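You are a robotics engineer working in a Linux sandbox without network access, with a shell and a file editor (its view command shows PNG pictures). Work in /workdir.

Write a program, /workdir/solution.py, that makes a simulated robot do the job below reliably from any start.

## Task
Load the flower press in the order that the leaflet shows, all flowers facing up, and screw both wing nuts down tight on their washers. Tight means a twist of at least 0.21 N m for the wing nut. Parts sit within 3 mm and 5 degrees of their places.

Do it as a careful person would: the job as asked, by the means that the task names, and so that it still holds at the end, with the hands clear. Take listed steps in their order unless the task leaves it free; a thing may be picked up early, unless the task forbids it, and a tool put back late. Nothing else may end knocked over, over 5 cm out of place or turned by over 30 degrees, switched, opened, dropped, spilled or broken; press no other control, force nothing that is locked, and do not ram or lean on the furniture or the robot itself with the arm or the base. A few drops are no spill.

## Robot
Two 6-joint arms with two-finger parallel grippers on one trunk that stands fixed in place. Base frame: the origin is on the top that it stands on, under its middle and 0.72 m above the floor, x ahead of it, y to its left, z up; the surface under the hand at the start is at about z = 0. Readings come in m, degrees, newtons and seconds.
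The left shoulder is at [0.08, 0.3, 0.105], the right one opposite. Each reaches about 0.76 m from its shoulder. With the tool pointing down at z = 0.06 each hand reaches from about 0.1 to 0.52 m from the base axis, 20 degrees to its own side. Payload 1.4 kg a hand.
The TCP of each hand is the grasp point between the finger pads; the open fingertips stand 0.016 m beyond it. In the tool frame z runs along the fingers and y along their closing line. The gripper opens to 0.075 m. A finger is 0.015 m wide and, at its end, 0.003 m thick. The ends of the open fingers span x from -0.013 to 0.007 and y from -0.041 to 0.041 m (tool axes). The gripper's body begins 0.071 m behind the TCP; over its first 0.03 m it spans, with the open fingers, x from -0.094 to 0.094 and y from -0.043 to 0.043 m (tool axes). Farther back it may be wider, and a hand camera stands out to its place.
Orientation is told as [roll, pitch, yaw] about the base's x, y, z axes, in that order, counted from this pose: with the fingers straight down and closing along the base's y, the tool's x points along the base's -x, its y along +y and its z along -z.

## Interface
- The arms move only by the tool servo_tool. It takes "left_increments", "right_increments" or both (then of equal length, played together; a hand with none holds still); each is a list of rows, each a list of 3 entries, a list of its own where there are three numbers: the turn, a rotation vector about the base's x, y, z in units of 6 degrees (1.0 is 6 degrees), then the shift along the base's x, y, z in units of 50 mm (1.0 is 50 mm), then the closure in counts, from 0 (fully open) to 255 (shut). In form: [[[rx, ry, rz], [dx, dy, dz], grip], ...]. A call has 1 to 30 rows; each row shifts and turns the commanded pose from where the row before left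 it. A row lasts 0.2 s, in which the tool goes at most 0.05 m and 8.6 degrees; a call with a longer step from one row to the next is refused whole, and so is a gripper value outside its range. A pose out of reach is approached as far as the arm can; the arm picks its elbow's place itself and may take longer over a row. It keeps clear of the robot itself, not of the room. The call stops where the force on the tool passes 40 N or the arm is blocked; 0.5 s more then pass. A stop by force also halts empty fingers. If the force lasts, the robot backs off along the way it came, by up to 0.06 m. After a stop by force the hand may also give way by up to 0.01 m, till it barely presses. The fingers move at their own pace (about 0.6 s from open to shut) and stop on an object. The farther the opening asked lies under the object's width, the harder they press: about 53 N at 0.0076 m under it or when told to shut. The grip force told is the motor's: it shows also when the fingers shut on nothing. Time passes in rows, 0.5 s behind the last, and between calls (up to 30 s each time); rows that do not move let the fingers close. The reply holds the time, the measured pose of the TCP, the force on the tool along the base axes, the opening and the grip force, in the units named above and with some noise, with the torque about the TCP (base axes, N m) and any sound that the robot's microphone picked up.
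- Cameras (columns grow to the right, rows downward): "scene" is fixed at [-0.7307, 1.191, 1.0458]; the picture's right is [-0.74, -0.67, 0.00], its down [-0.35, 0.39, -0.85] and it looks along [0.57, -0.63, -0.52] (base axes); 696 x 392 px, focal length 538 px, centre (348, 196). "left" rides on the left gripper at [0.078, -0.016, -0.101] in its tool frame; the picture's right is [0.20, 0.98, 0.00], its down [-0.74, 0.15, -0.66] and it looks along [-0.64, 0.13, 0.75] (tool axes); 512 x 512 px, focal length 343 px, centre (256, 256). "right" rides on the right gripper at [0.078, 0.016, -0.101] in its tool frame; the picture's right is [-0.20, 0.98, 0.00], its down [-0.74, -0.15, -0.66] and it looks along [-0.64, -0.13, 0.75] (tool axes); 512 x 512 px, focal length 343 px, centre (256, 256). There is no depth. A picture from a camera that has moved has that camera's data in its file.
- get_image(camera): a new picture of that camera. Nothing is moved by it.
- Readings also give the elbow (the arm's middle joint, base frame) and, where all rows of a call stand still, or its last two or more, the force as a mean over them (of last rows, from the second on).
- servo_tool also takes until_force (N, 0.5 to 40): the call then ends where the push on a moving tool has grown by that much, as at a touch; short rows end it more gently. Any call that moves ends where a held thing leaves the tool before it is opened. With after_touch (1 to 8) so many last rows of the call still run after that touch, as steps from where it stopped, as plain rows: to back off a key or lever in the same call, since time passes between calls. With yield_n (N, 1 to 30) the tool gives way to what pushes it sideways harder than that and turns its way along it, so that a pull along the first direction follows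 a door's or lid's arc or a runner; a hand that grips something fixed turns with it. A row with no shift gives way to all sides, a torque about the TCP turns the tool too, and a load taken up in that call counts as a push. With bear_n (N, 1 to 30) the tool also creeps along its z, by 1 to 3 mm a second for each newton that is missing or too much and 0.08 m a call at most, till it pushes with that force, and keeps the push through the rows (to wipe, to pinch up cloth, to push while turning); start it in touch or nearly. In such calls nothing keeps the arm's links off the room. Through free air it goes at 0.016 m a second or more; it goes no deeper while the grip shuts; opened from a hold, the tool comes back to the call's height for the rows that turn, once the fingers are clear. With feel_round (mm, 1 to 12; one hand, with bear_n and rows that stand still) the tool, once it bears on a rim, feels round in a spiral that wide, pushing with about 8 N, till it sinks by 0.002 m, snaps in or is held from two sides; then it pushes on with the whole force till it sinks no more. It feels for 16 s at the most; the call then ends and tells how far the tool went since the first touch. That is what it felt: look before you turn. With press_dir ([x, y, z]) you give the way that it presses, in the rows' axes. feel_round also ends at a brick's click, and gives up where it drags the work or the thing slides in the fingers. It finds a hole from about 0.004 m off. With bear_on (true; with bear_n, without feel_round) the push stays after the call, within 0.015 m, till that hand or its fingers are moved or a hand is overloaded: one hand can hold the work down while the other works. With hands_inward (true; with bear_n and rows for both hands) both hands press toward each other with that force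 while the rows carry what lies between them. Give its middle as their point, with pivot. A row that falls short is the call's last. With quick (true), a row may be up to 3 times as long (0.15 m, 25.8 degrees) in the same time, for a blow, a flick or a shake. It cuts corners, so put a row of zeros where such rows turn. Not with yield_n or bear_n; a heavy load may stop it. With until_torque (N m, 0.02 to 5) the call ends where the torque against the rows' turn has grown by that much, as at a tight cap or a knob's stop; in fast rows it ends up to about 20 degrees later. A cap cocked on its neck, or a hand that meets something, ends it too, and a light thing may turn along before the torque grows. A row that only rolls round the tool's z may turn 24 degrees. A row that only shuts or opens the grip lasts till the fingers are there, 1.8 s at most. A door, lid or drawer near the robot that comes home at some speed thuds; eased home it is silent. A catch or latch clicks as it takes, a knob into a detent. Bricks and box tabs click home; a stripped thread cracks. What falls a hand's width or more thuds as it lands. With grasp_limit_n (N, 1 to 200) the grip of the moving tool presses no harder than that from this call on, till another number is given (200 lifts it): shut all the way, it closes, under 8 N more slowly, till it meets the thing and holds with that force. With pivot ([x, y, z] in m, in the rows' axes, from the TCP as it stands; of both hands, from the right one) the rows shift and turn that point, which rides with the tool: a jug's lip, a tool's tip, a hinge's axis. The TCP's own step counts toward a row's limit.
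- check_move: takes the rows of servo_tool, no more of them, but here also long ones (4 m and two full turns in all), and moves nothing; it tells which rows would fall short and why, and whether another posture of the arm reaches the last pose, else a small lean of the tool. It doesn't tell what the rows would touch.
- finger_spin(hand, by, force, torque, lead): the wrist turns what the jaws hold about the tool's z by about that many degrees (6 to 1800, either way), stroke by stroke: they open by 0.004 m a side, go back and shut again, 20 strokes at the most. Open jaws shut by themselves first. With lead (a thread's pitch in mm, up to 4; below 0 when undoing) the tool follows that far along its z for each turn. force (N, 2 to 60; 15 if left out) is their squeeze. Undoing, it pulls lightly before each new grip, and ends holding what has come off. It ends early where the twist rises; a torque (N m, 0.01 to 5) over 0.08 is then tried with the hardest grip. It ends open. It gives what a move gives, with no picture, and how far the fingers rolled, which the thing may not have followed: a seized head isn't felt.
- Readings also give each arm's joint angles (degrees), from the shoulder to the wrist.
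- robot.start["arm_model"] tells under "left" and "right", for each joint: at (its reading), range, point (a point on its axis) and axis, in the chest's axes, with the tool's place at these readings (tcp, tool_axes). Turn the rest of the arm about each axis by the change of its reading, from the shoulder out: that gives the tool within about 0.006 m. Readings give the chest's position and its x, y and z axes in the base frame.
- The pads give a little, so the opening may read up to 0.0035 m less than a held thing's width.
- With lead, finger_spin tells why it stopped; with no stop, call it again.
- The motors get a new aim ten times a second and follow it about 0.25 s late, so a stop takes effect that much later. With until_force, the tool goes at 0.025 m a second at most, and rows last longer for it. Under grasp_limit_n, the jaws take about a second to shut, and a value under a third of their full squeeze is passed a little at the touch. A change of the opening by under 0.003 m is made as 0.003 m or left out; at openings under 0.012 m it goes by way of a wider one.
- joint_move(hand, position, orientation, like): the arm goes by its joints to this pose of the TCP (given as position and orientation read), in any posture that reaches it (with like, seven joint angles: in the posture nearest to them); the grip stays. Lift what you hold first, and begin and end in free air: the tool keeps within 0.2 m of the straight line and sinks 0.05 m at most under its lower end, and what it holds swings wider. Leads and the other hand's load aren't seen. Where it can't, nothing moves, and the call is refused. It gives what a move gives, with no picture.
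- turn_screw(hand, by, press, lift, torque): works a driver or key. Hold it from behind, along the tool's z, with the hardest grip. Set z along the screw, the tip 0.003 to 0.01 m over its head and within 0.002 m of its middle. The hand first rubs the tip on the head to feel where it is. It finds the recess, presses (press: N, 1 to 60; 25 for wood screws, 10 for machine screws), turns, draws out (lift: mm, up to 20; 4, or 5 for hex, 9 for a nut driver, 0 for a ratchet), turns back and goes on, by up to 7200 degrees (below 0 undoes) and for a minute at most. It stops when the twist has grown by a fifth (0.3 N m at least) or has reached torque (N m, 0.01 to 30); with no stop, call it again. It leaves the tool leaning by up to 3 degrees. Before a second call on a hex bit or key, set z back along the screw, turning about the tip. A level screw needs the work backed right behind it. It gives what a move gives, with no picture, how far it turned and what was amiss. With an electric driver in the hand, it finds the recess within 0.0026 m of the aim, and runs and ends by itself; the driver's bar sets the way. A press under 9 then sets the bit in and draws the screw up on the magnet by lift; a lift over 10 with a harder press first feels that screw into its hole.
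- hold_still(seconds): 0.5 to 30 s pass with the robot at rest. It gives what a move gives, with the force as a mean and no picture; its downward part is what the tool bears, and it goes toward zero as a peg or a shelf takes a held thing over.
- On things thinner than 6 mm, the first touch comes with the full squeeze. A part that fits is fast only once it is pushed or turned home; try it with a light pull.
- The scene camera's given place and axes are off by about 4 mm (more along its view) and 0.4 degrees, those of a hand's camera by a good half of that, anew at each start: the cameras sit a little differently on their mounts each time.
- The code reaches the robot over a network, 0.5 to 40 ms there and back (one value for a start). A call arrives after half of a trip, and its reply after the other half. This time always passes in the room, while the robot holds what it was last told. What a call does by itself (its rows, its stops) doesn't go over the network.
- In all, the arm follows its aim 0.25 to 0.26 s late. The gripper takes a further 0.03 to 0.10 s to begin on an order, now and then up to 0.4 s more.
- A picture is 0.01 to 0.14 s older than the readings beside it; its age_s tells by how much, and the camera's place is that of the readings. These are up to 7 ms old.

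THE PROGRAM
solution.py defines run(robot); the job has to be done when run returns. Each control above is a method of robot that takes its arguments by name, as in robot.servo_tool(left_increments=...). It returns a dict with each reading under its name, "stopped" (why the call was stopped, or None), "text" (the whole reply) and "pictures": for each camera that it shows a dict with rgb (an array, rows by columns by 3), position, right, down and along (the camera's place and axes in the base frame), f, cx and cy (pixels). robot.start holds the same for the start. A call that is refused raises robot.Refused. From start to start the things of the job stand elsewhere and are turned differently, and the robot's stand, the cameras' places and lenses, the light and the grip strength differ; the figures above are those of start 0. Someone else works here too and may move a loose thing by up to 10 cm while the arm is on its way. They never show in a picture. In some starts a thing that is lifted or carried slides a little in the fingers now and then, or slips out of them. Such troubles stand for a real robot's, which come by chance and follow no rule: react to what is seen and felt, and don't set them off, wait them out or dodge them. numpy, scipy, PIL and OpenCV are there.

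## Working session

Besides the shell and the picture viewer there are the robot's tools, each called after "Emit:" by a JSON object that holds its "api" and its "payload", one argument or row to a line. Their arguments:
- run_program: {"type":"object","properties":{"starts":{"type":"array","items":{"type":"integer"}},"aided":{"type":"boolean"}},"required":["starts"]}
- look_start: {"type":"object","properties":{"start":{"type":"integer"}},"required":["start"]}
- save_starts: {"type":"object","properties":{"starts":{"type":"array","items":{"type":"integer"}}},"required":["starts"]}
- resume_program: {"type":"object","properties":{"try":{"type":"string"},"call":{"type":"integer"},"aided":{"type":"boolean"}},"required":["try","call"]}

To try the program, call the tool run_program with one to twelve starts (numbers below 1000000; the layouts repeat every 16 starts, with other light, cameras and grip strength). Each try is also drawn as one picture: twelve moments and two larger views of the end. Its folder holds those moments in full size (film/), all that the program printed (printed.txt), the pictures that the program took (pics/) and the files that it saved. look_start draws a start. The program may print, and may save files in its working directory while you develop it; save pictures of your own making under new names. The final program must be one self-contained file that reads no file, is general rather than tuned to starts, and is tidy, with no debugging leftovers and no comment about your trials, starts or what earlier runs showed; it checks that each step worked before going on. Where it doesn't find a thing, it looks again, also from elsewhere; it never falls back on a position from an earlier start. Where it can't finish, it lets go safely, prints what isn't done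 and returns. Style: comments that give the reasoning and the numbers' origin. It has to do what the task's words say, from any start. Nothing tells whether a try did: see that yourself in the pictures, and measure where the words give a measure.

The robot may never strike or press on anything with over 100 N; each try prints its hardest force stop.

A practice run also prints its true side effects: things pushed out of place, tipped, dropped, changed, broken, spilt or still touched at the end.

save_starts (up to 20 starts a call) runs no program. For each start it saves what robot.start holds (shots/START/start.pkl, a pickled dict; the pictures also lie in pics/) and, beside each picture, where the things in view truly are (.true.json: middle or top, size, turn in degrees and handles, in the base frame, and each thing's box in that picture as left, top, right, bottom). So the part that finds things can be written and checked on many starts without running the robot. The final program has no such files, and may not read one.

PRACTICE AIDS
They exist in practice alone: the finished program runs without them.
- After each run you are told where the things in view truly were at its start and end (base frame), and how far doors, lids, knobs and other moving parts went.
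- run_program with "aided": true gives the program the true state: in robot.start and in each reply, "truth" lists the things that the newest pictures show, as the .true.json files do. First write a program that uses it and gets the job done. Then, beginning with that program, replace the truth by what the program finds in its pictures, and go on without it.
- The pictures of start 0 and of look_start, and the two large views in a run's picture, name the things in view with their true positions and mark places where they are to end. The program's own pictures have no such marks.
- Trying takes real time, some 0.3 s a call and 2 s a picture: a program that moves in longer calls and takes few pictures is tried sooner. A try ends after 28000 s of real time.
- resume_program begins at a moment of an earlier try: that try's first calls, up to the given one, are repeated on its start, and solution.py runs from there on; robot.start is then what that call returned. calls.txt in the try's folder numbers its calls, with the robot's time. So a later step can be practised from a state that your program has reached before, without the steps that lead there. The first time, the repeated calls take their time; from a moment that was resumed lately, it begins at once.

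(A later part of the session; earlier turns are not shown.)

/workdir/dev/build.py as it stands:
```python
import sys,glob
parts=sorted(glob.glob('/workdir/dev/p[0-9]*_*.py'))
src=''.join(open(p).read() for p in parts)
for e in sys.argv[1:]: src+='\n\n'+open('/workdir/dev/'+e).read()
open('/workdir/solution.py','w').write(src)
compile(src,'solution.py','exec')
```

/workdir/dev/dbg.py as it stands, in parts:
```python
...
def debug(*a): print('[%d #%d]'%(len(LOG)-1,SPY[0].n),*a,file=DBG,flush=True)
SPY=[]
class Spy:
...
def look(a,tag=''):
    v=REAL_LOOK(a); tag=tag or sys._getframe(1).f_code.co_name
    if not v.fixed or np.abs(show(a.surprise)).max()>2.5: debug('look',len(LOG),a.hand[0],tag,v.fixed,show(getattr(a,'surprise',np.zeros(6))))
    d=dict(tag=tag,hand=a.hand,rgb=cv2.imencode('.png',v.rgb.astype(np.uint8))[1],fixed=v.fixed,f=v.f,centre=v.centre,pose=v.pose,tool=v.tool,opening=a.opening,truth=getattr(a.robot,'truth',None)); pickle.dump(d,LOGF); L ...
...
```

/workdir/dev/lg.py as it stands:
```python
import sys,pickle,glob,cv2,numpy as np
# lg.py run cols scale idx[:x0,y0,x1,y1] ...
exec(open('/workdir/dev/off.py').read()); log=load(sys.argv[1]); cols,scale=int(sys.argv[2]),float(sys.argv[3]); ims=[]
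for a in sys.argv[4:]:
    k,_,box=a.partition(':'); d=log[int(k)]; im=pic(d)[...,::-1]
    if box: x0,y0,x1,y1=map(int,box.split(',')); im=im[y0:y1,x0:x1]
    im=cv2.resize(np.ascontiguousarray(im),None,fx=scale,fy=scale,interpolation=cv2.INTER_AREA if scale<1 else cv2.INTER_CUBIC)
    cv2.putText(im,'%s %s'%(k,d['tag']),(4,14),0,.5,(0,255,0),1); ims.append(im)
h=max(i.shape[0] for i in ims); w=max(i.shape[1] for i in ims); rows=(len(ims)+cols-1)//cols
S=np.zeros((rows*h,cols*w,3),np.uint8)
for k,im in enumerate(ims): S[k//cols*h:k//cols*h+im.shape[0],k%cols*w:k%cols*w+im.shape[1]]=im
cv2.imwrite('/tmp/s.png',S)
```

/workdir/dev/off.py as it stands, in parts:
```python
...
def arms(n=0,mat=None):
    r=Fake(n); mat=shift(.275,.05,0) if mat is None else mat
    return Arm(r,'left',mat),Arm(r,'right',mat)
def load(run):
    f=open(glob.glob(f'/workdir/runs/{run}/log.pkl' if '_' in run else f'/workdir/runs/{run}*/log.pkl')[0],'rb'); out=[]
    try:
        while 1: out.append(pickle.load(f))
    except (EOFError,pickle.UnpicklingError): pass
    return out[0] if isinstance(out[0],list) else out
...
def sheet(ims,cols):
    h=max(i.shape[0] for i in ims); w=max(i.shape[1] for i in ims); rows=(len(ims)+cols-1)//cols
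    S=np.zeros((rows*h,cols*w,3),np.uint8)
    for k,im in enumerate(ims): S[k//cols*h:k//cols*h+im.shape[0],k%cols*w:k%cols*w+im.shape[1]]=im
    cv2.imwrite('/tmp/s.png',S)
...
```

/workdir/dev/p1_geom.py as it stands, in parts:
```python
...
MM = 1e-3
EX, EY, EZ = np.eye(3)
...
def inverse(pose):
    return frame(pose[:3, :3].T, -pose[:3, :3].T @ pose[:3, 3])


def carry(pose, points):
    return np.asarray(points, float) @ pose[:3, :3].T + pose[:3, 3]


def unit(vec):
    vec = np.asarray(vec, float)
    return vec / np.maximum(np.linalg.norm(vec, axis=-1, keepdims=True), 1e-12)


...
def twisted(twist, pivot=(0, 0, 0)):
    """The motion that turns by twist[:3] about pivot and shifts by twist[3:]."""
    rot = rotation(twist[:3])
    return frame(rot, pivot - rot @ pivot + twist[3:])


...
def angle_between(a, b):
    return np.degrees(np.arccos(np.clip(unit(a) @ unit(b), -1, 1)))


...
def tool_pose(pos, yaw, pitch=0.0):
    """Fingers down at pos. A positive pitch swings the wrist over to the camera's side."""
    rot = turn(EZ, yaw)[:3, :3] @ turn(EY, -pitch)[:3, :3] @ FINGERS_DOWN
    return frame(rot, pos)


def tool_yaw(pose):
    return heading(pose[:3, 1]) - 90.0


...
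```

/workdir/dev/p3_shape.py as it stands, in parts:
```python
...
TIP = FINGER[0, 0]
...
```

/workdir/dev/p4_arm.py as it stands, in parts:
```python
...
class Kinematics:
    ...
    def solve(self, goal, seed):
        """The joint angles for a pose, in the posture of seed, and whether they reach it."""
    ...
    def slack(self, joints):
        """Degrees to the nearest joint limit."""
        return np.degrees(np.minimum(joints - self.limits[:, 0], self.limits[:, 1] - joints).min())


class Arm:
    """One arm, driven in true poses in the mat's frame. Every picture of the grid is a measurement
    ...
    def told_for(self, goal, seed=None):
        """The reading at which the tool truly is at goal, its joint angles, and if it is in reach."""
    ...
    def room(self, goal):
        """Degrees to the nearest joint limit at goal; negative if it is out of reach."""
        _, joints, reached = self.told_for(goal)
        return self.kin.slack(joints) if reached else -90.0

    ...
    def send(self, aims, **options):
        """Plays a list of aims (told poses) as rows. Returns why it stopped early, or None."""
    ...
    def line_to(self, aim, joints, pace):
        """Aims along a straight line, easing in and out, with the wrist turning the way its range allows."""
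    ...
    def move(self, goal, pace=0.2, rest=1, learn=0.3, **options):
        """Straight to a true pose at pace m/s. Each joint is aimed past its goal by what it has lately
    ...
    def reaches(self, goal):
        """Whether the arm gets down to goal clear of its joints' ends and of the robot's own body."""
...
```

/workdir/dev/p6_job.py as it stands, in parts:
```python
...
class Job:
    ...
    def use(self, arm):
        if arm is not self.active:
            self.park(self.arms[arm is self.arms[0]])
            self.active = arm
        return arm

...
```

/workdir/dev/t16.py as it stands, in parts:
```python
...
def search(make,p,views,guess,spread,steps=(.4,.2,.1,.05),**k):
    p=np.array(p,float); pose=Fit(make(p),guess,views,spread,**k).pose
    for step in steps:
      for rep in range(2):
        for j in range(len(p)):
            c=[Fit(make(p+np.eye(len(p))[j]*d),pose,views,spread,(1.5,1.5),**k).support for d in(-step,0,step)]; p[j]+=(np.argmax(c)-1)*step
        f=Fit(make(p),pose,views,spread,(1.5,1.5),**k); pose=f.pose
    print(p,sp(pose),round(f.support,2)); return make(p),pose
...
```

```bash
cd /workdir; cat runs/024*/debug.txt | sed 's/step //; s/None //; s/  */ /g; s/0\.27/.27/g' | cut -c1-220
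```

```text
[0 #473] closed 0.0154 0.0
[1 #476] -75 -74.6 lag 0.56 [ 3.6 -4.4 0. ] [-0.04 0.02 0.13] 1.2 0.0157 [-2.47 2.8 2.03] [([.275, 0.133, 0.06], -42.0, 0)] []
[2 #479] -90 -89.4 lag 0.78 [ 4.1 -4. 0. ] [ 0.07 -0.02 0.12] 1.0 0.015 [-2.13 3.18 1.96] [([.275, 0.134, 0.06], -59.0, 0)] []
[3 #482] -105 -104.5 lag 0.63 [ 4.2 -4.7 0.6] [-0.05 -0.01 0.11] 1.4 0.015 [-1.4 3.51 2.12] [([.275, 0.134, 0.06], -73.0, 0)] []
[4 #485] -120 -119.4 lag 0.82 [ 3. -1.9 -1.7] [-0.05 -0.01 0.08] 1.6 0.015 [-0.72 3.66 2.4 ] [([.275, 0.134, 0.06], -88.0, 0)] []
[5 #488] -135 -134.8 lag 0.62 [-1.3 1.1 -2.4] [-0.04 -0.08 0.12] 1.5 0.015 [0.15 3.33 2.92] [([.274, 0.134, 0.06], -102.0, 0)] []
[6 #495] closed 0.0154 1.2
[7 #498] 30 30.9 lag 0.64 [-4.3 1. 0.3] [0.06 0. 0.11] 0.9 0.0154 [-0.04 1.64 2.71] [([.274, 0.134, 0.06], -117.0, 0)] []
[8 #501] 15 16.1 lag 1.1 [-0.1 0.1 0.3] [-0.03 -0.02 0.11] 1.2 0.0154 [0.19 1.33 2.37] [([.274, 0.134, 0.06], -132.0, 0)] []
[9 #504] 0 0.6 lag 0.95 [ 1.7 -1.4 1.8] [ 0.05 -0.01 0.11] 1.1 0.0154 [-0.41 0.46 2.08] [([.274, 0.134, 0.06], -148.0, 0)] []
[10 #507] -15 -14.5 lag 1.02 [ 1.5 -1.4 -0.8] [-0.01 -0.08 0.13] 0.9 0.0154 [-0.52 0.24 2.11] [([.274, 0.134, 0.06], -163.0, 0)] []
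[11 #510] -30 -29.6 lag 0.72 [-4.8 2.2 0.2] [ 0.02 -0.11 0.11] 1.0 0.0154 [-0.55 0.26 2.13] [([.274, 0.134, 0.06], -178.0, 0)] []
[12 #513] -45 -44.2 lag 0.82 [ 4.7 -3.6 3. ] [-0.01 0.11 0.11] 2.1 0.0154 [-0.79 0.45 1.51] [([.274, 0.134, 0.06], 167.0, 0)] []
[13 #516] -60 -59.2 lag 1.19 [ 0.8 -1. -0.1] [-0.04 -0.03 0.19] 2.6 0.0154 [-0.81 0.39 1.73] [([.274, 0.134, 0.06], 153.0, 0)] []
[14 #519] -64 -63.5 lag 0.95 [ 4.4 -2.5 1.9] [0.03 0.02 0.15] 3.0 0.0157 [-0.73 0.41 1.77] [([.275, 0.134, 0.06], 149.0, 0)] []
[15 #522] -68 -67.3 lag 1.01 [-1.5 1.6 -3.7] [-0.04 -0.04 0.15] 3.8 0.0157 [-0.72 0.37 1.95] [([.275, 0.134, 0.06], 146.0, 0)] []
[16 #525] -72 -71.3 lag 1.08 [ 1.2 -0.3 -0.8] [-0.06 -0.09 0.18] 3.9 0.0157 [-0.29 0.32 1.96] [([.275, 0.133, 0.06], 142.0, 0)] []
[17 #528] -76 -75.0 lag 1.35 [-1.1 2.1 -2.8] [-0.06 -0.08 0.21] 4.3 0.016 [-0.13 0.33 2.05] [([.275, 0.133, 0.06], 139.0, 0)] []
[18 #531] -80 -79.2 lag 1.2 [ 4.3 -5.5 2.1] [0.02 0.04 0.26] 5.3 0.016 [0.04 0.42 2.03] [([.275, 0.133, 0.06], 135.0, 0)] []
[19 #534] -84 -82.7 lag 1.62 [-2.9 3.9 -1.4] [-0.1 -0.11 0.23] 5.8 0.0163 [0.05 0.4 2.08] [([.275, 0.133, 0.06], 132.0, 0)] []
[20 #537] -88 -86.8 lag 1.44 [-1.1 2.5 0.2] [-0.1 -0.04 0.22] 8.0 0.0166 [0.1 0.32 2.23] [([.275, 0.133, 0.06], 129.0, 0)] []
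[21 #540] -92 -90.7 lag 1.72 [ 4.4 -4.7 1.9] [-0.01 0.09 0.33] 9.3 0.0166 [0.19 0.07 2.53] [([.275, 0.133, 0.06], 126.0, 0)] []
[22 #543] -96 -94.3 lag 2.0 [ 0.7 -2. -0.4] [-0.07 -0.05 0.32] 10.2 0.017 [ 0.4 -0.25 2.8 ] [([.275, 0.133, 0.06], 123.0, 0)] []
[23 #546] -100 -98.4 lag 1.99 [-2.6 1.5 -1.5] [-0.1 -0.04 0.3 ] 9.8 0.0166 [ 0.4 -0.5 2.79] [([.275, 0.133, 0.06], 119.0, 0)] []
[24 #549] -104 -102.3 lag 2.0 [-2.1 -0.5 1.4] [-0.13 -0.02 0.36] 11.3 0.017 [ 0.36 -0.43 2.87] [([.275, 0.133, 0.06], 116.0, 0)] []
[25 #552] -108 -106.1 lag 2.18 [-3.1 2.2 0.8] [-0.16 0.01 0.39] 11.1 0.017 [ 0.32 -0.51 2.93] [([.275, 0.133, 0.06], 112.0, 0)] []
[26 #555] -112 -109.9 lag 2.41 [-2.1 -0.2 1.2] [-0.14 -0.02 0.43] 11.6 0.017 [ 0.32 -0.25 3.08] [([.275, 0.133, 0.06], 109.0, 0)] []
[27 #558] -116 -113.6 lag 2.6 [-3.7 1.6 0.2] [-0.14 0.01 0.43] 14.6 0.017 [ 0.2 -0.25 3.22] [([.275, 0.133, 0.06], 105.0, 0)] []
[28 #561] -120 -117.3 lag 2.95 [ 4.1 -3.4 4.3] [-0.22 0.08 0.45] 14.3 0.017 [ 0.23 -0.24 3.23] [([.275, 0.133, 0.06], 101.0, 0)] []
[29 #564] -124 -121.6 lag 2.63 [ 0.9 -1.4 3.8] [-0.15 0.07 0.51] 15.6 0.017 [ 0.17 -0.29 3.31] [([.275, 0.133, 0.06], 97.0, 0)] []
[30 #567] -128 -125.3 lag 2.92 [ 2.3 -3.3 3.6] [-0.18 0.08 0.47] 16.0 0.017 [ 0.1 -0.37 3.34] [([.275, 0.133, 0.06], 94.0, 0)] []
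[31 #570] -132 -129.0 lag 3.41 [ 4.2 -2.5 3. ] [-.27 0.16 0.54] 16.0 0.0173 [-0.01 -0.39 3.44] [([.275, 0.133, 0.06], 90.0, 0)] []
[32 #573] -136 -133.0 lag 3.51 [ 3.3 -1.3 2. ] [-0.29 0.16 0.6 ] 16.7 0.0173 [-0.26 -0.44 3.6 ] [([.275, 0.133, 0.06], 87.0, 0)] []
[33 #580] closed 0.017 16.9
[34 #583] 40 43.1 lag 2.61 [-5.5 2.7 0. ] [-0.11 -0.06 0.42] 16.8 0.017 [1.84 3.39 2.22] [([.276, 0.133, 0.06], 85.0, 0)] []
[35 #586] 36 38.8 lag 2.99 [ 1.3 -0.2 -0.5] [-0.06 -0.04 0.43] 20.1 0.0176 [2.21 4.11 2.07] [([.275, 0.133, 0.06], 84.0, 0)] []
[36 #589] 32 35.2 lag 3.49 [-0.5 1.2 0.7] [-0.01 -0.1 0.6 ] 24.3 0.0182 [2.6 4.34 2.12] [([.275, 0.133, 0.06], 84.0, 0)] []
[37 #592] 28 30.7 lag 2.92 [5.4 2. 6.7] [-0.08 0.01 0.45] 25.8 0.0186 [3.43 4.98 1.98] [([.275, 0.133, 0.06], 83.0, 0)] []
[38 #595] 24 26.6 lag 3.04 [5.7 0.7 7.8] [ 0.03 -0.05 0.46] 28.1 0.0192 [4.1 5.26 1.9 ] [([.275, 0.133, 0.06], 83.0, 0)] []
[39 #598] 20 22.4 lag 2.8 [4. 1.2 5.9] [-0.01 -0.03 0.44] 30.4 0.0195 [4.81 5.38 1.86] [([.275, 0.133, 0.06], 83.0, 0)] []
[40 #601] 16 18.5 lag 2.65 [-0.3 5.1 4.3] [-0.05 -0.05 0.4 ] 32.4 0.0198 [5.39 5.5 1.78] [([.275, 0.133, 0.06], 83.0, 0)] []
[41 #604] 12 14.4 lag 2.64 [-0.2 5.5 1.8] [-0.21 -0.06 0.46] 34.1 0.0202 [5.95 5.35 1.81] [([.275, 0.133, 0.06], 83.0, 0)] []
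[42 #607] 8 10.2 lag 2.6 [-0.2 5.7 1.5] [-0.2 -0.13 0.43] 34.4 0.0202 [6.83 5.12 1.87] [([.275, 0.133, 0.06], 83.0, 0)] []
[43 #610] 4 6.1 lag 2.41 [ 6.1 -1.1 6. ] [-0.04 0.03 0.38] 36.0 0.0205 [7.31 4.68 1.88] [([.274, 0.133, 0.06], 83.0, 0)] []
[44 #613] 0 1.5 lag 2.0 [ 7.2 -1.2 5.3] [-0.08 -0.03 0.36] 35.8 0.0205 [8.23 4.21 1.9 ] [([.274, 0.133, 0.06], 83.0, 0)] []
[45 #616] -4 -2.7 lag 1.61 [-1.5 3.7 0.7] [-0.11 -0.14 0.26] 34.6 0.0205 [9. 3.61 2.02] [([.274, 0.132, 0.06], 83.0, 0)] []
[46 #619] -8 stopped in row 4 (left hand): the held thing left the tool; the commanded pose is now the measured one -7.6 lag 0.0 [ 0.5 1.4 -0.1] [-0.01 0.02 0.04] 0.1 0.0138 [ 8.22 -0.25 1.82] [([.273, 0.133, 0.061], 83.
```

```bash
cd /workdir; python3 - <<'EOF'
import re
t=open('runs/024_start8/replies.txt').read().split('\n#')
for b in t:
    n=int(b.lstrip('#').split()[0])
    if n<=479 or 489<=n<=498 or 574<=n<=586:
        if 'get_image' in b: continue
        m=re.search(r"increments': (\(.*?\))",b); p=re.search(r'position: (\[.*?\])',b); o=re.search(r'orientation: (\[.*?\])',b); f=re.search(r'left_force: (\[.*?\])',b); j=re.search(r'joint angles: (\[.*?\])',b)
        print(n,m.group(1),p.group(1),o.group(1),f.group(1),j.group(1))
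EOF
cd dev; python3 lg.py 024 4 1.5 0:130,130,380,380 1:130,130,380,380 8:130,130,380,380 32:130,130,380,380 34:130,130,380,380 38:130,130,380,380 44:130,130,380,380 46:130,130,380,380
```

```text
467 ([0.0, 0.0, 0.0, 0.0, 0.0, 0.0], 1, 102) [0.2739, 0.1243, 0.0762] [-3.0, -2.9, 48.7] [0.8, -0.1, 1.1] [31.8, 0.0, 0.0, 115.4, 61.1, 92.3, 80.4]
468 ([5.43, -0.76, -115.73, 6.52, -5.12, 2.07], 18, 102) [0.2784, 0.121, 0.0764] [3.3, -2.7, -66.8] [5.0, -4.4, 1.7] [44.0, 8.4, 0.0, 106.3, 61.5, 92.0, -22.8]
470 ([0.34, 0.35, 1.01, -1.32, 2.78, -2.53], 2, 102) [0.2782, 0.1242, 0.0748] [3.1, -2.3, -66.4] [4.1, -4.5, 0.7] [43.5, 8.4, 0.0, 106.8, 61.5, 92.0, -22.9]
471 ([-0.41, -0.39, -0.27, 1.25, -3.12, 2.19], 2, 102) [0.279, 0.1218, 0.0764] [3.3, -2.6, -66.7] [-2.0, 3.7, -1.9] [43.8, 8.5, 0.0, 106.3, 61.5, 92.0, -22.9]
472 ([0.26, 0.34, 0.08, -1.74, 2.01, -1.63], 2, 102) [0.2782, 0.1228, 0.0754] [3.2, -2.5, -66.6] [3.2, -1.9, 1.3] [43.7, 8.4, 0.0, 106.6, 61.5, 92.0, -22.9]
473 ([0.0, 0.0, 0.0, 0.0, 0.0, 0.0], 1, 204) [0.2785, 0.1233, 0.0753] [3.1, -2.4, -66.5] [-2.0, 1.8, 0.3] [43.6, 8.4, 0.0, 106.6, 61.5, 91.9, -22.9]
474 ([1.5, -0.14, -14.77, 0.97, 0.99, 1.73], 4, 204) [0.2784, 0.1223, 0.0767] [3.7, -1.5, -80.7] [4.5, -4.8, 0.0] [45.6, 7.4, 0.0, 107.5, 61.6, 92.2, -35.1]
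475 ([0.0, 0.0, 0.0, 0.0, 0.0, 0.0], 2, 204) [0.2784, 0.1223, 0.0767] [3.7, -1.5, -80.9] [3.6, -4.4, 0.0] [45.6, 7.4, 0.0, 107.6, 61.6, 92.1, -35.3]
477 ([0.94, -0.34, -15.0, 0.36, -1.53, 1.22], 4, 204) [0.2791, 0.1209, 0.0776] [4.1, -0.7, -95.5] [4.4, -5.0, 0.2] [47.2, 6.0, 0.0, 109.2, 61.4, 92.2, -48.3]
478 ([0.0, 0.0, 0.0, 0.0, 0.0, 0.0], 2, 204) [0.2791, 0.1209, 0.0776] [4.1, -0.7, -95.7] [4.1, -4.0, 0.0] [47.2, 6.0, 0.0, 109.2, 61.4, 92.2, -48.5]
489 ([0.0, 0.0, 0.0, 0.0, 0.0, 0.0], 1, 102) [0.2808, 0.1161, 0.0808] [4.0, 2.7, -140.8] [3.0, -4.1, -0.2] [50.1, -0.3, 0.0, 115.7, 60.7, 92.6, -90.8]
490 ([-5.23, 1.13, 181.13, -6.05, 5.66, -5.08], 26, 102) [0.2698, 0.1205, 0.0757] [-2.6, -2.2, 38.9] [4.5, -3.6, 1.3] [32.6, 1.6, 0.0, 113.9, 61.3, 91.3, 71.4]
492 ([1.12, -0.35, -1.46, -0.51, 5.09, -1.62], 2, 102) [0.2704, 0.1245, 0.0745] [-2.1, -3.3, 39.0] [4.9, -3.9, 1.9] [32.6, 1.3, 0.0, 114.4, 61.2, 92.5, 71.5]
493 ([-0.44, 0.47, -0.11, -1.08, -1.1, -0.28], 2, 102) [0.2697, 0.1253, 0.0739] [-2.1, -3.2, 38.7] [3.5, -4.6, 1.3] [32.6, 1.3, 0.0, 114.6, 61.2, 92.4, 71.1]
494 ([-0.39, -0.2, 1.69, 1.99, -2.02, 1.51], 2, 102) [0.2722, 0.1232, 0.0759] [-2.5, -3.4, 39.1] [-4.2, 3.2, -1.7] [32.6, 1.3, 0.0, 114.0, 61.2, 92.4, 71.6]
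495 ([0.0, 0.0, 0.0, 0.0, 0.0, 0.0], 1, 204) [0.2726, 0.1234, 0.0761] [-2.7, -3.2, 39.4] [1.0, -0.6, 1.3] [32.4, 1.3, 0.0, 114.1, 61.0, 92.2, 71.6]
496 ([1.35, 0.22, -15.5, -1.54, 3.42, -0.45], 4, 204) [0.2729, 0.1245, 0.0753] [-1.9, -3.9, 25.1] [-4.1, 2.0, -0.3] [33.1, 3.2, 0.0, 112.1, 61.0, 92.3, 58.1]
497 ([0.0, 0.0, 0.0, 0.0, 0.0, 0.0], 2, 204) [0.273, 0.1245, 0.0754] [-1.9, -3.9, 24.9] [-4.3, 1.0, 0.3] [33.1, 3.3, 0.0, 112.1, 61.0, 92.3, 57.9]
574 ([0.0, 0.0, 0.0, 0.0, 0.0, 0.0], 1, 102) [0.2766, 0.1142, 0.0814] [3.6, 2.4, -142.1] [0.7, -0.1, 2.0] [50.9, -0.5, 0.0, 115.7, 61.2, 92.4, -91.3]
575 ([-4.71, 0.89, 181.62, -4.82, 7.44, -5.34], 26, 102) [0.2685, 0.1225, 0.0748] [-2.2, -2.2, 38.2] [5.4, -3.5, 1.0] [32.5, 1.6, 0.0, 114.2, 61.4, 91.3, 70.6]
577 ([0.85, -0.57, -1.85, -0.12, 1.66, -0.54], 2, 102) [0.2697, 0.1239, 0.0742] [-1.9, -3.1, 37.8] [0.2, -1.3, 0.3] [32.7, 1.7, 0.0, 114.1, 61.4, 92.3, 70.4]
578 ([-0.56, 0.25, 0.47, -1.25, -2.4, 0.67], 2, 102) [0.2693, 0.1228, 0.0743] [-2.0, -3.0, 37.6] [2.9, -0.6, 0.2] [32.9, 1.6, 0.0, 114.1, 61.3, 92.2, 70.4]
579 ([0.0, 0.07, 0.4, 1.02, 1.65, -0.25], 2, 102) [0.2703, 0.124, 0.0743] [-2.0, -3.0, 37.9] [-0.6, -1.2, -1.7] [32.6, 1.6, 0.0, 114.1, 61.3, 92.2, 70.4]
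580 ([0.0, 0.0, 0.0, 0.0, 0.0, 0.0], 1, 204) [0.2727, 0.1227, 0.0744] [-2.5, -3.1, 40.0] [0.0, 0.1, -0.1] [32.5, 1.6, 0.0, 114.1, 61.0, 92.2, 72.4]
581 ([0.64, 0.16, -3.46, -0.44, 1.82, -0.08], 4, 204) [0.2735, 0.1243, 0.0751] [-2.0, -3.6, 37.1] [-6.2, 3.6, -1.2] [32.5, 2.1, 0.0, 113.3, 61.4, 92.7, 69.4]
582 ([0.0, 0.0, 0.0, 0.0, 0.0, 0.0], 2, 204) [0.2735, 0.1243, 0.0752] [-2.0, -3.6, 37.1] [-5.5, 2.7, 0.0] [32.5, 2.1, 0.0, 113.3, 61.5, 92.7, 69.4]
584 ([0.22, 0.26, -4.77, -1.58, -0.62, -0.31], 4, 204) [0.2737, 0.1247, 0.0751] [-1.5, -4.3, 32.7] [1.1, -0.6, 0.8] [33.0, 2.7, 0.0, 112.6, 61.6, 93.3, 65.6]
585 ([0.0, 0.0, 0.0, 0.0, 0.0, 0.0], 2, 204) [0.2738, 0.1247, 0.0752] [-1.5, -4.3, 32.7] [1.3, -0.2, -0.5] [33.0, 2.7, 0.0, 112.6, 61.5, 93.3, 65.6]
```

View /tmp/s.png

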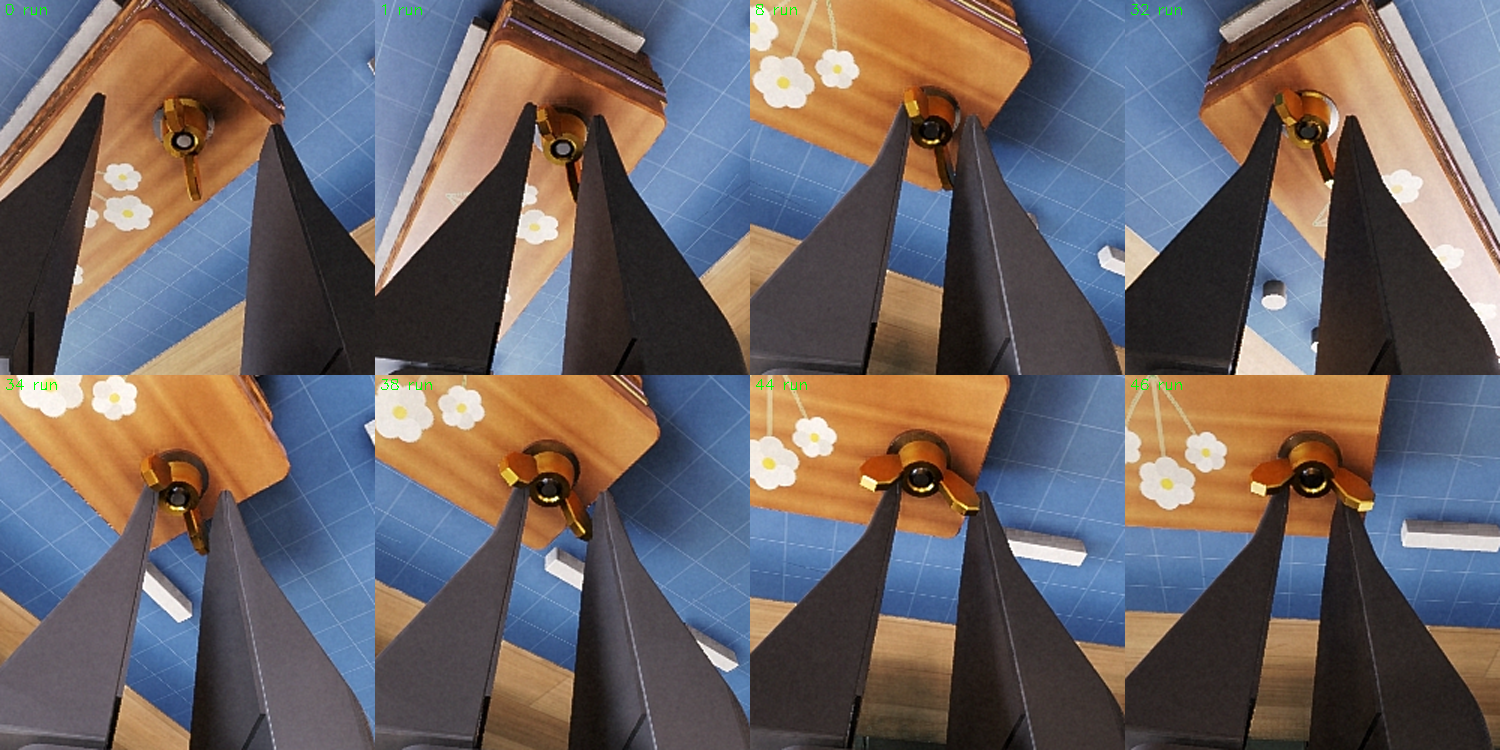

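```bash
cd /workdir/dev; cat > t19.py <<'EOF'
exec(open('/workdir/dev/off.py').read())
log=load('024')
for k in (0,1,2,5,6,7,8,12,32,33,34):
    T=log[k]['tool']; print(k,log[k]['fixed'],T[:3,3]*1e3,round(tool_yaw(T),1),round(angle_between(T[:3,2],-EZ),1), carry(T,[-3.3*MM,0,TIP])*1e3)
EOF
python3 t19.py; grep -h press ../runs/021*/debug.txt
```

```text
0 True [-3.01 87.22 74.34] -60.4 0.3 [-1.44 84.43 58.33]
1 True [-3.27 89.54 74.06] -74.6 0.7 [-2.5  86.53 58.02]
2 True [-2.08 90.03 73.99] -89.4 0.6 [-2.11 86.88 57.96]
5 True [ 2.54 89.21 74.95] -134.8 1.0 [ 0.39 87.09 58.9 ]
6 True [-5.37 79.98 74.95] 44.7 1.0 [-3.3  82.21 58.9 ]
7 True [-2.86 83.56 74.74] 30.9 0.3 [ 0.02 85.3  58.75]
8 True [-2.95 84.04 74.4 ] 16.1 0.2 [ 0.25 84.99 58.41]
12 True [-3.08 86.34 73.54] -44.2 0.2 [-0.7  83.99 57.55]
32 True [ 2.16 85.39 75.63] -133.0 1.3 [ 0.24 82.82 59.62]
33 True [-6.55 82.22 73.86] 43.9 1.3 [-4.52 84.46 57.81]
34 True [-0.65 84.83 74.26] 43.1 0.9 [ 1.73 87.33 58.29]
[2 #366] press [ -0.    -0.   -90.21  -0.27   0.55   0.  ] 0.57
```

```bash
cd /workdir
cd dev; python3 lg.py 017_start2 4 0.75 0 1 2 3 4 5 6 7 8 9 10 11 12; ls ../shots | tr '\n' ' '; ls ../shots/0 ../shots/0/pics
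```

```text
0 1 10 11 12 13 14 15 2 3 4 5 6 7 8 9 ../shots/0:
pics
start.pkl

../shots/0/pics:
000_left.json
000_left.png
000_left.true.json
000_right.json
000_right.png
000_right.true.json
000_scene.json
000_scene.png
000_scene.true.json
```

View /tmp/s.png

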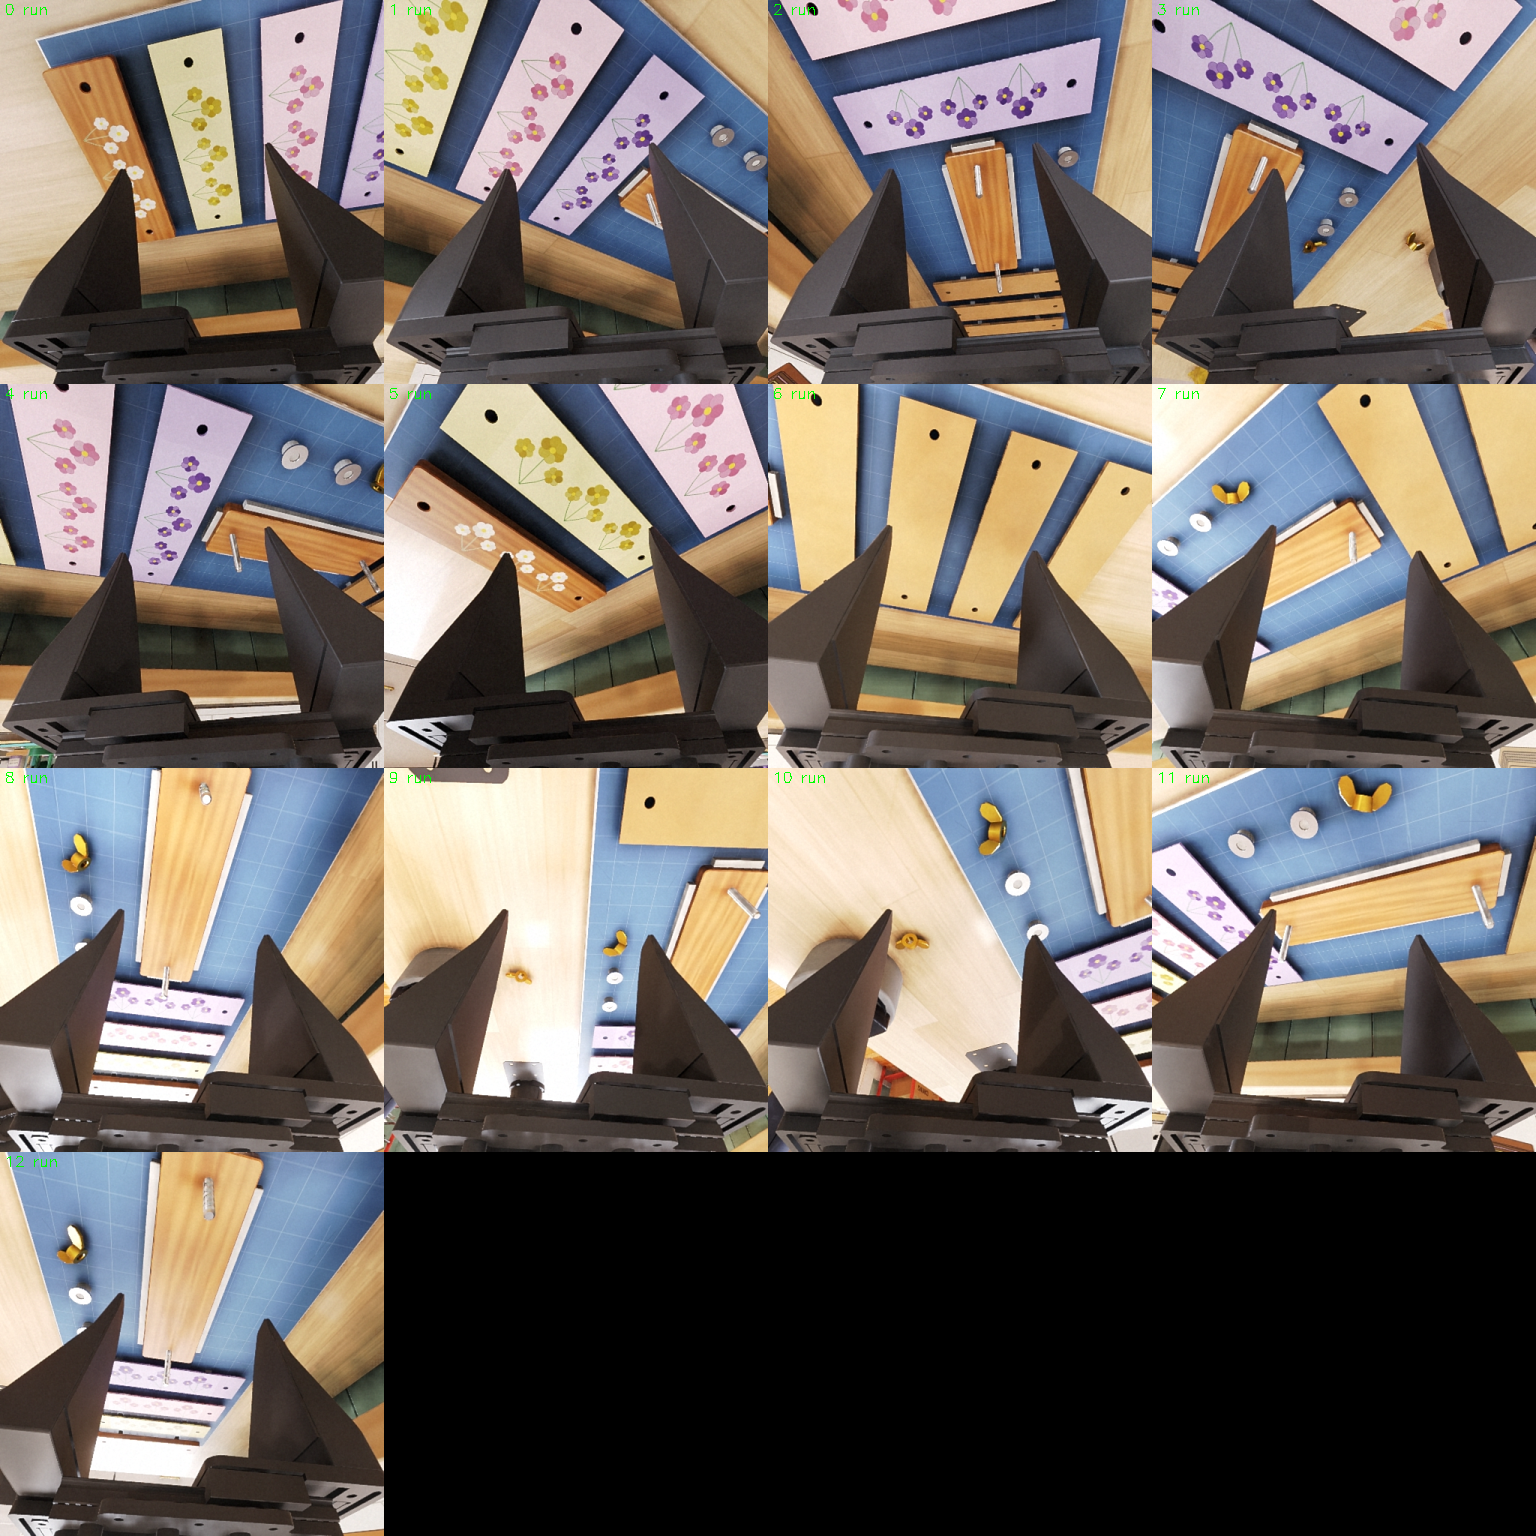

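```bash
cd /workdir/dev; cat > t20.py <<'EOF'
exec(open('/workdir/dev/off.py').read())
ims=[]
for n in range(16):
    t=json.load(open(f'/workdir/shots/{n}/pics/000_scene.true.json')); t=t['things'] if isinstance(t,dict) else t
    lf=[x for x in t if x['name']=='leaflet' and x['centre'][2]>0]
    print(n,[(x['centre'],x['size'],x['yaw'],x.get('tilt')) for x in lf])
    b=lf[0].get('box') or lf[0].get('bbox'); im=cv2.imread(f'/workdir/shots/{n}/pics/000_scene.png')
    cx,cy=int((b[0]+b[2])/2),int((b[1]+b[3])/2)
    ims.append(cv2.resize(im[max(cy-50,0):cy+50,cx-45:cx+45],None,fx=2.6,fy=2.6,interpolation=cv2.INTER_CUBIC))
sheet(ims,6)
EOF
python3 t20.py; grep -n "leaflet\|spy" e[1-6].py | cut -c1-200
```

```text
0 [([0.502, -0.057, 0.273], [0.42, 0.193, 0.265], -91.0, 0)]
1 [([0.502, 0.042, 0.273], [0.42, 0.193, 0.265], -88.0, 0)]
2 [([0.528, 0.05, 0.273], [0.42, 0.193, 0.265], -83.0, 0)]
3 [([0.529, 0.102, 0.273], [0.42, 0.193, 0.265], -96.0, 0)]
4 [([0.518, 0.123, 0.273], [0.42, 0.193, 0.265], -89.0, 0)]
5 [([0.524, 0.063, 0.273], [0.42, 0.193, 0.265], -90.0, 0)]
6 [([0.516, 0.024, 0.273], [0.42, 0.193, 0.265], -94.0, 0)]
7 [([0.509, 0.02, 0.273], [0.42, 0.193, 0.265], -94.0, 0)]
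8 [([0.513, 0.103, 0.273], [0.42, 0.193, 0.265], -90.0, 0)]
9 [([0.526, -0.034, 0.273], [0.42, 0.193, 0.265], -94.0, 0)]
10 [([0.534, -0.014, 0.273], [0.42, 0.193, 0.265], -94.0, 0)]
11 [([0.522, -0.033, 0.273], [0.42, 0.193, 0.265], -87.0, 0)]
12 [([0.521, 0.223, 0.273], [0.42, 0.193, 0.265], -84.0, 0)]
13 [([0.518, 0.081, 0.273], [0.42, 0.193, 0.265], -85.0, 0)]
14 [([0.518, 0.072, 0.273], [0.42, 0.193, 0.265], -91.0, 0)]
15 [([0.508, -0.017, 0.273], [0.42, 0.193, 0.265], -87.0, 0)]
e5.py:14:                g=spy(L,p,.135,yaw,0,px); g[2,3]=max(g[2,3],.045 if p[0]<-.1 else .05)
```

View /tmp/s.png

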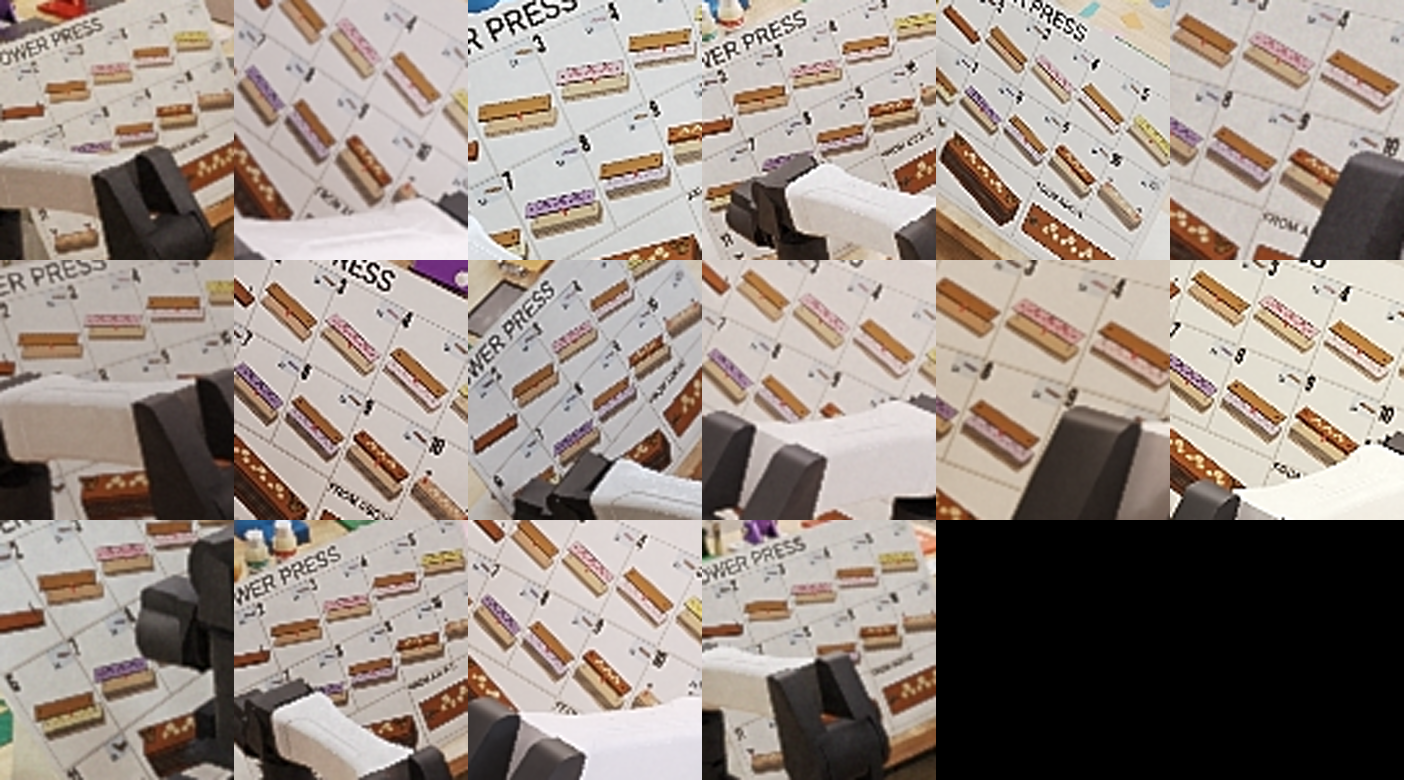

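```bash
cd /workdir/dev; cat > t21.py <<'EOF'
exec(open('/workdir/dev/off.py').read())
L,R=arms()
n=unit([-np.cos(np.radians(33)),0,np.sin(np.radians(33))]); up=np.cross(n,-EY)*-1; up=up*np.sign(up[2])
for yc in (-.11,0,.07):
  C=np.array([.52-.275,yc,.273])
  corners=[C+u*EY+v*up for u in(.21,-.21) for v in(.15,-.02)]
  res=[]
  for x in (-.1,-.05,0,.05):
    for z in (.2,.25,.3,.35,.4):
      for pitch in (35,45,55,65):
        for yaw in (-20,-10,0,10):
          g=tool_pose((x,0.0,z),yaw,pitch); cam=g@L.camera
          loc=carry(inverse(cam),corners); px=loc[:,:2]/loc[:,2:]*343+256
          if (px[:,0]>10).all() and (px[:,0]<502).all() and (px[:,1]>10).all() and (px[:,1]<200).all():
            r=L.room(g)
            if r>5: res.append((round(np.ptp(px[:,1])),x,z,pitch,yaw,round(r),px.round().tolist()))
  res.sort(reverse=True); print(yc,len(res)); [print('  ',r) for r in res[:5]]
EOF
python3 t21.py
```

```text
-0.11 0
0 0
0.07 0
```

```bash
cd /workdir/dev; cat > t21.py <<'EOF'
exec(open('/workdir/dev/off.py').read())
L,R=arms()
up=np.array([np.sin(np.radians(33)),0,np.cos(np.radians(33))])
C=np.array([.52-.275,0,.273])
corners=[C+u*EY+v*up for u in(.21,-.21) for v in(.13,-.02)]
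res=[]
for x in (-.1,-.05,0,.05):
  for y in (0,.1,.2):
    for z in (.15,.2,.25,.3,.35,.4):
      for pitch in (35,45,55,65,75,85):
        for yaw in (-45,-30,-15,0,15):
          g=tool_pose((x,y,z),yaw,pitch); cam=g@L.camera
          loc=carry(inverse(cam),corners); px=loc[:,:2]/loc[:,2:]*343+256
          if (px[:,0]>10).all() and (px[:,0]<502).all() and (px[:,1]>10).all() and (px[:,1]<215).all():
            r=L.room(g)
            res.append((round(r),x,y,z,pitch,yaw,px.round().tolist(),np.degrees(L.told_for(g)[1]).round().tolist()))
res.sort(reverse=True); print(len(res)); [print('  ',r) for r in res[:14]]
EOF
python3 t21.py
```

```text
28
   (22, 0.05, 0.2, 0.4, 65, -30, [[374.0, 194.0], [408.0, 24.0], [87.0, 135.0], [33.0, 13.0]], [-6.0, -20.0, 74.0, 66.0, 58.0, -17.0])
   (22, -0.05, 0.2, 0.35, 75, -30, [[383.0, 189.0], [418.0, 73.0], [138.0, 118.0], [98.0, 18.0]], [-31.0, -49.0, 103.0, 66.0, 32.0, -26.0])
   (20, -0.05, 0.1, 0.25, 85, -15, [[370.0, 213.0], [421.0, 141.0], [103.0, 133.0], [54.0, 40.0]], [84.0, -57.0, 142.0, 20.0, 158.0, 15.0])
   (18, -0.1, 0.2, 0.3, 75, -15, [[306.0, 197.0], [328.0, 112.0], [64.0, 136.0], [16.0, 42.0]], [-25.0, -70.0, 115.0, 64.0, 51.0, -13.0])
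   (16, 0, 0.2, 0.4, 65, -30, [[378.0, 193.0], [409.0, 49.0], [113.0, 139.0], [71.0, 31.0]], [-9.0, -27.0, 75.0, 72.0, 56.0, -19.0])
   (9, 0.05, 0.2, 0.4, 65, -45, [[446.0, 209.0], [484.0, 20.0], [173.0, 151.0], [135.0, 48.0]], [-14.0, -12.0, 65.0, 79.0, 39.0, -35.0])
   (8, -0.05, 0.1, 0.4, 65, -15, [[384.0, 193.0], [434.0, 75.0], [99.0, 137.0], [63.0, 18.0]], [69.0, -22.0, 71.0, 80.0, 137.0, 31.0])
   (7, -0.05, 0, 0.3, 75, 0, [[369.0, 214.0], [430.0, 135.0], [78.0, 161.0], [40.0, 49.0]], [85.0, -6.0, 89.0, 81.0, 164.0, 73.0])
   (6, -0.05, 0.2, 0.4, 65, -30, [[382.0, 193.0], [410.0, 68.0], [136.0, 143.0], [102.0, 46.0]], [-16.0, -32.0, 74.0, 82.0, 50.0, -24.0])
   (3, -0.05, 0, 0.25, 85, 0, [[368.0, 201.0], [432.0, 136.0], [82.0, 148.0], [38.0, 50.0]], [89.0, -9.0, 109.0, 65.0, 175.0, 75.0])
   (0, 0, 0.2, 0.4, 65, -45, [[456.0, 209.0], [491.0, 48.0], [196.0, 155.0], [165.0, 61.0]], [-19.0, -18.0, 67.0, 88.0, 35.0, -41.0])
   (-2, -0.1, 0.2, 0.25, 85, -15, [[307.0, 181.0], [330.0, 107.0], [67.0, 110.0], [11.0, 20.0]], [-12.0, -90.0, 136.0, 50.0, 63.0, -3.0])
   (-9, -0.1, 0.1, 0.3, 75, -15, [[369.0, 213.0], [412.0, 131.0], [118.0, 150.0], [85.0, 58.0]], [102.0, -31.0, 104.0, 97.0, 165.0, 80.0])
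   (-14, -0.1, 0.2, 0.2, 85, -15, [[299.0, 208.0], [317.0, 148.0], [70.0, 140.0], [19.0, 63.0]], [-12.0, -102.0, 146.0, 52.0, 63.0, -3.0])
```

```bash
cd /workdir/dev; cat >> dbg.py <<'EOF'
REAL_PLAY=Arm.play_rows; MOVF=open('moves.pkl','wb')
def play_rows(a,aims,**o):
    before=(a.aim,a.told,a.joints)
    try: return REAL_PLAY(a,aims,**o)
    finally:
        pickle.dump(dict(n=SPY[0].n,hand=a.hand,before=before,aims=aims[-4:],count=len(aims),told=a.told,joints=a.joints,options=o,leads=a.leads.copy(),force=a.force,torque=a.torque,stopped=a.reply['stopped'],load=a.load.name if a.load else None,by=sys._getframe(2).f_code.co_name+'/'+sys._getframe(3).f_code.co_name,t=a.reply['time_s']),MOVF); MOVF.flush()
Arm.play_rows=play_rows
EOF
cat > e15.py <<'EOF'
def run(robot):
    robot=Spy(robot); job=Job(robot); L,R=job.arms
    pickle.dump((L.kin.__dict__,R.kin.__dict__,L.to_mat),open('kin.pkl','wb'))
    def tour(a,poses):
        for p,y,pi in poses:
            g=tool_pose(p,y,pi); job.use(a)
            if not a.reaches(g): debug('skip',a.hand,p,y); continue
            try: a.move(g); look(a,'tour')
            except Trouble as e: debug('trouble',p,e)
    def leaflet(a,poses):
        home=a.kin.tool
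        a.move(a.to_mat@home)
        for p,y,pi in poses:
            g=a.to_mat@tool_pose((p[0],p[1]*a.side,p[2]),y*a.side,pi)
            try: a.move(g); look(a,'leaflet')
            except Trouble as e: debug('trouble',p,e)
        a.move(a.to_mat@home)
    tour(R,[((-.05,-.3,.13),0,0),((-.04,-.2,.12),45,0),((0,-.15,.12),90,0),((-.04,-.15,.10),130,0),((-.12,-.2,.13),100,0),((-.06,-.15,.11),30,15),((-.02,-.38,.14),-10,0)])
    leaflet(R,[((.30,.25,.39),-35,65)])
    tour(L,[((-.05,.34,.14),10,0),((-.05,.22,.13),0,0),((-.04,.1,.12),-45,0),((0,.03,.12),-90,0),((-.13,.12,.12),-100,0),((-.12,.0,.10),-130,0),((-.06,0,.11),-30,15),((0,.045,.10),-90,10)])
    rng=np.random.default_rng(1)
    for k in range(24):
        step=np.r_[np.radians(rng.normal(size=3)*.4),rng.normal(size=3)*MM*(1 if k%2 else 2.5)]
        aim=twisted(step,L.aim[:3,3])@L.aim; L.send([aim]*2)
        if k%6==0: L.send([aim]*2)
    leaflet(L,[((.30,.25,.39),-30,65),((.25,.25,.35),-20,72)])
EOF
python3 build.py dbg.py e15.py
cat > t21.py <<'EOF'
exec(open('/workdir/dev/off.py').read())
L,R=arms()
for p,y,pi in [((.30,.25,.39),-30,65),((.25,.25,.35),-20,72)]:
    g=L.to_mat@tool_pose(p,y,pi); told,j,ok=L.told_for(g); q=L.joints; out=[]
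    for a in L.line_to(told,j,.2): q,_=L.kin.solve(a,q); out.append(round(L.kin.slack(q)))
    print(ok,out)
EOF
python3 t21.py
```

```text
True [12, 12, 12, 12, 12, 13, 14, 15, 16, 17, 18, 20, 21]
True [12, 14, 15, 16, 17, 18, 20, 22, 24, 27, 29, 33, 35]
```

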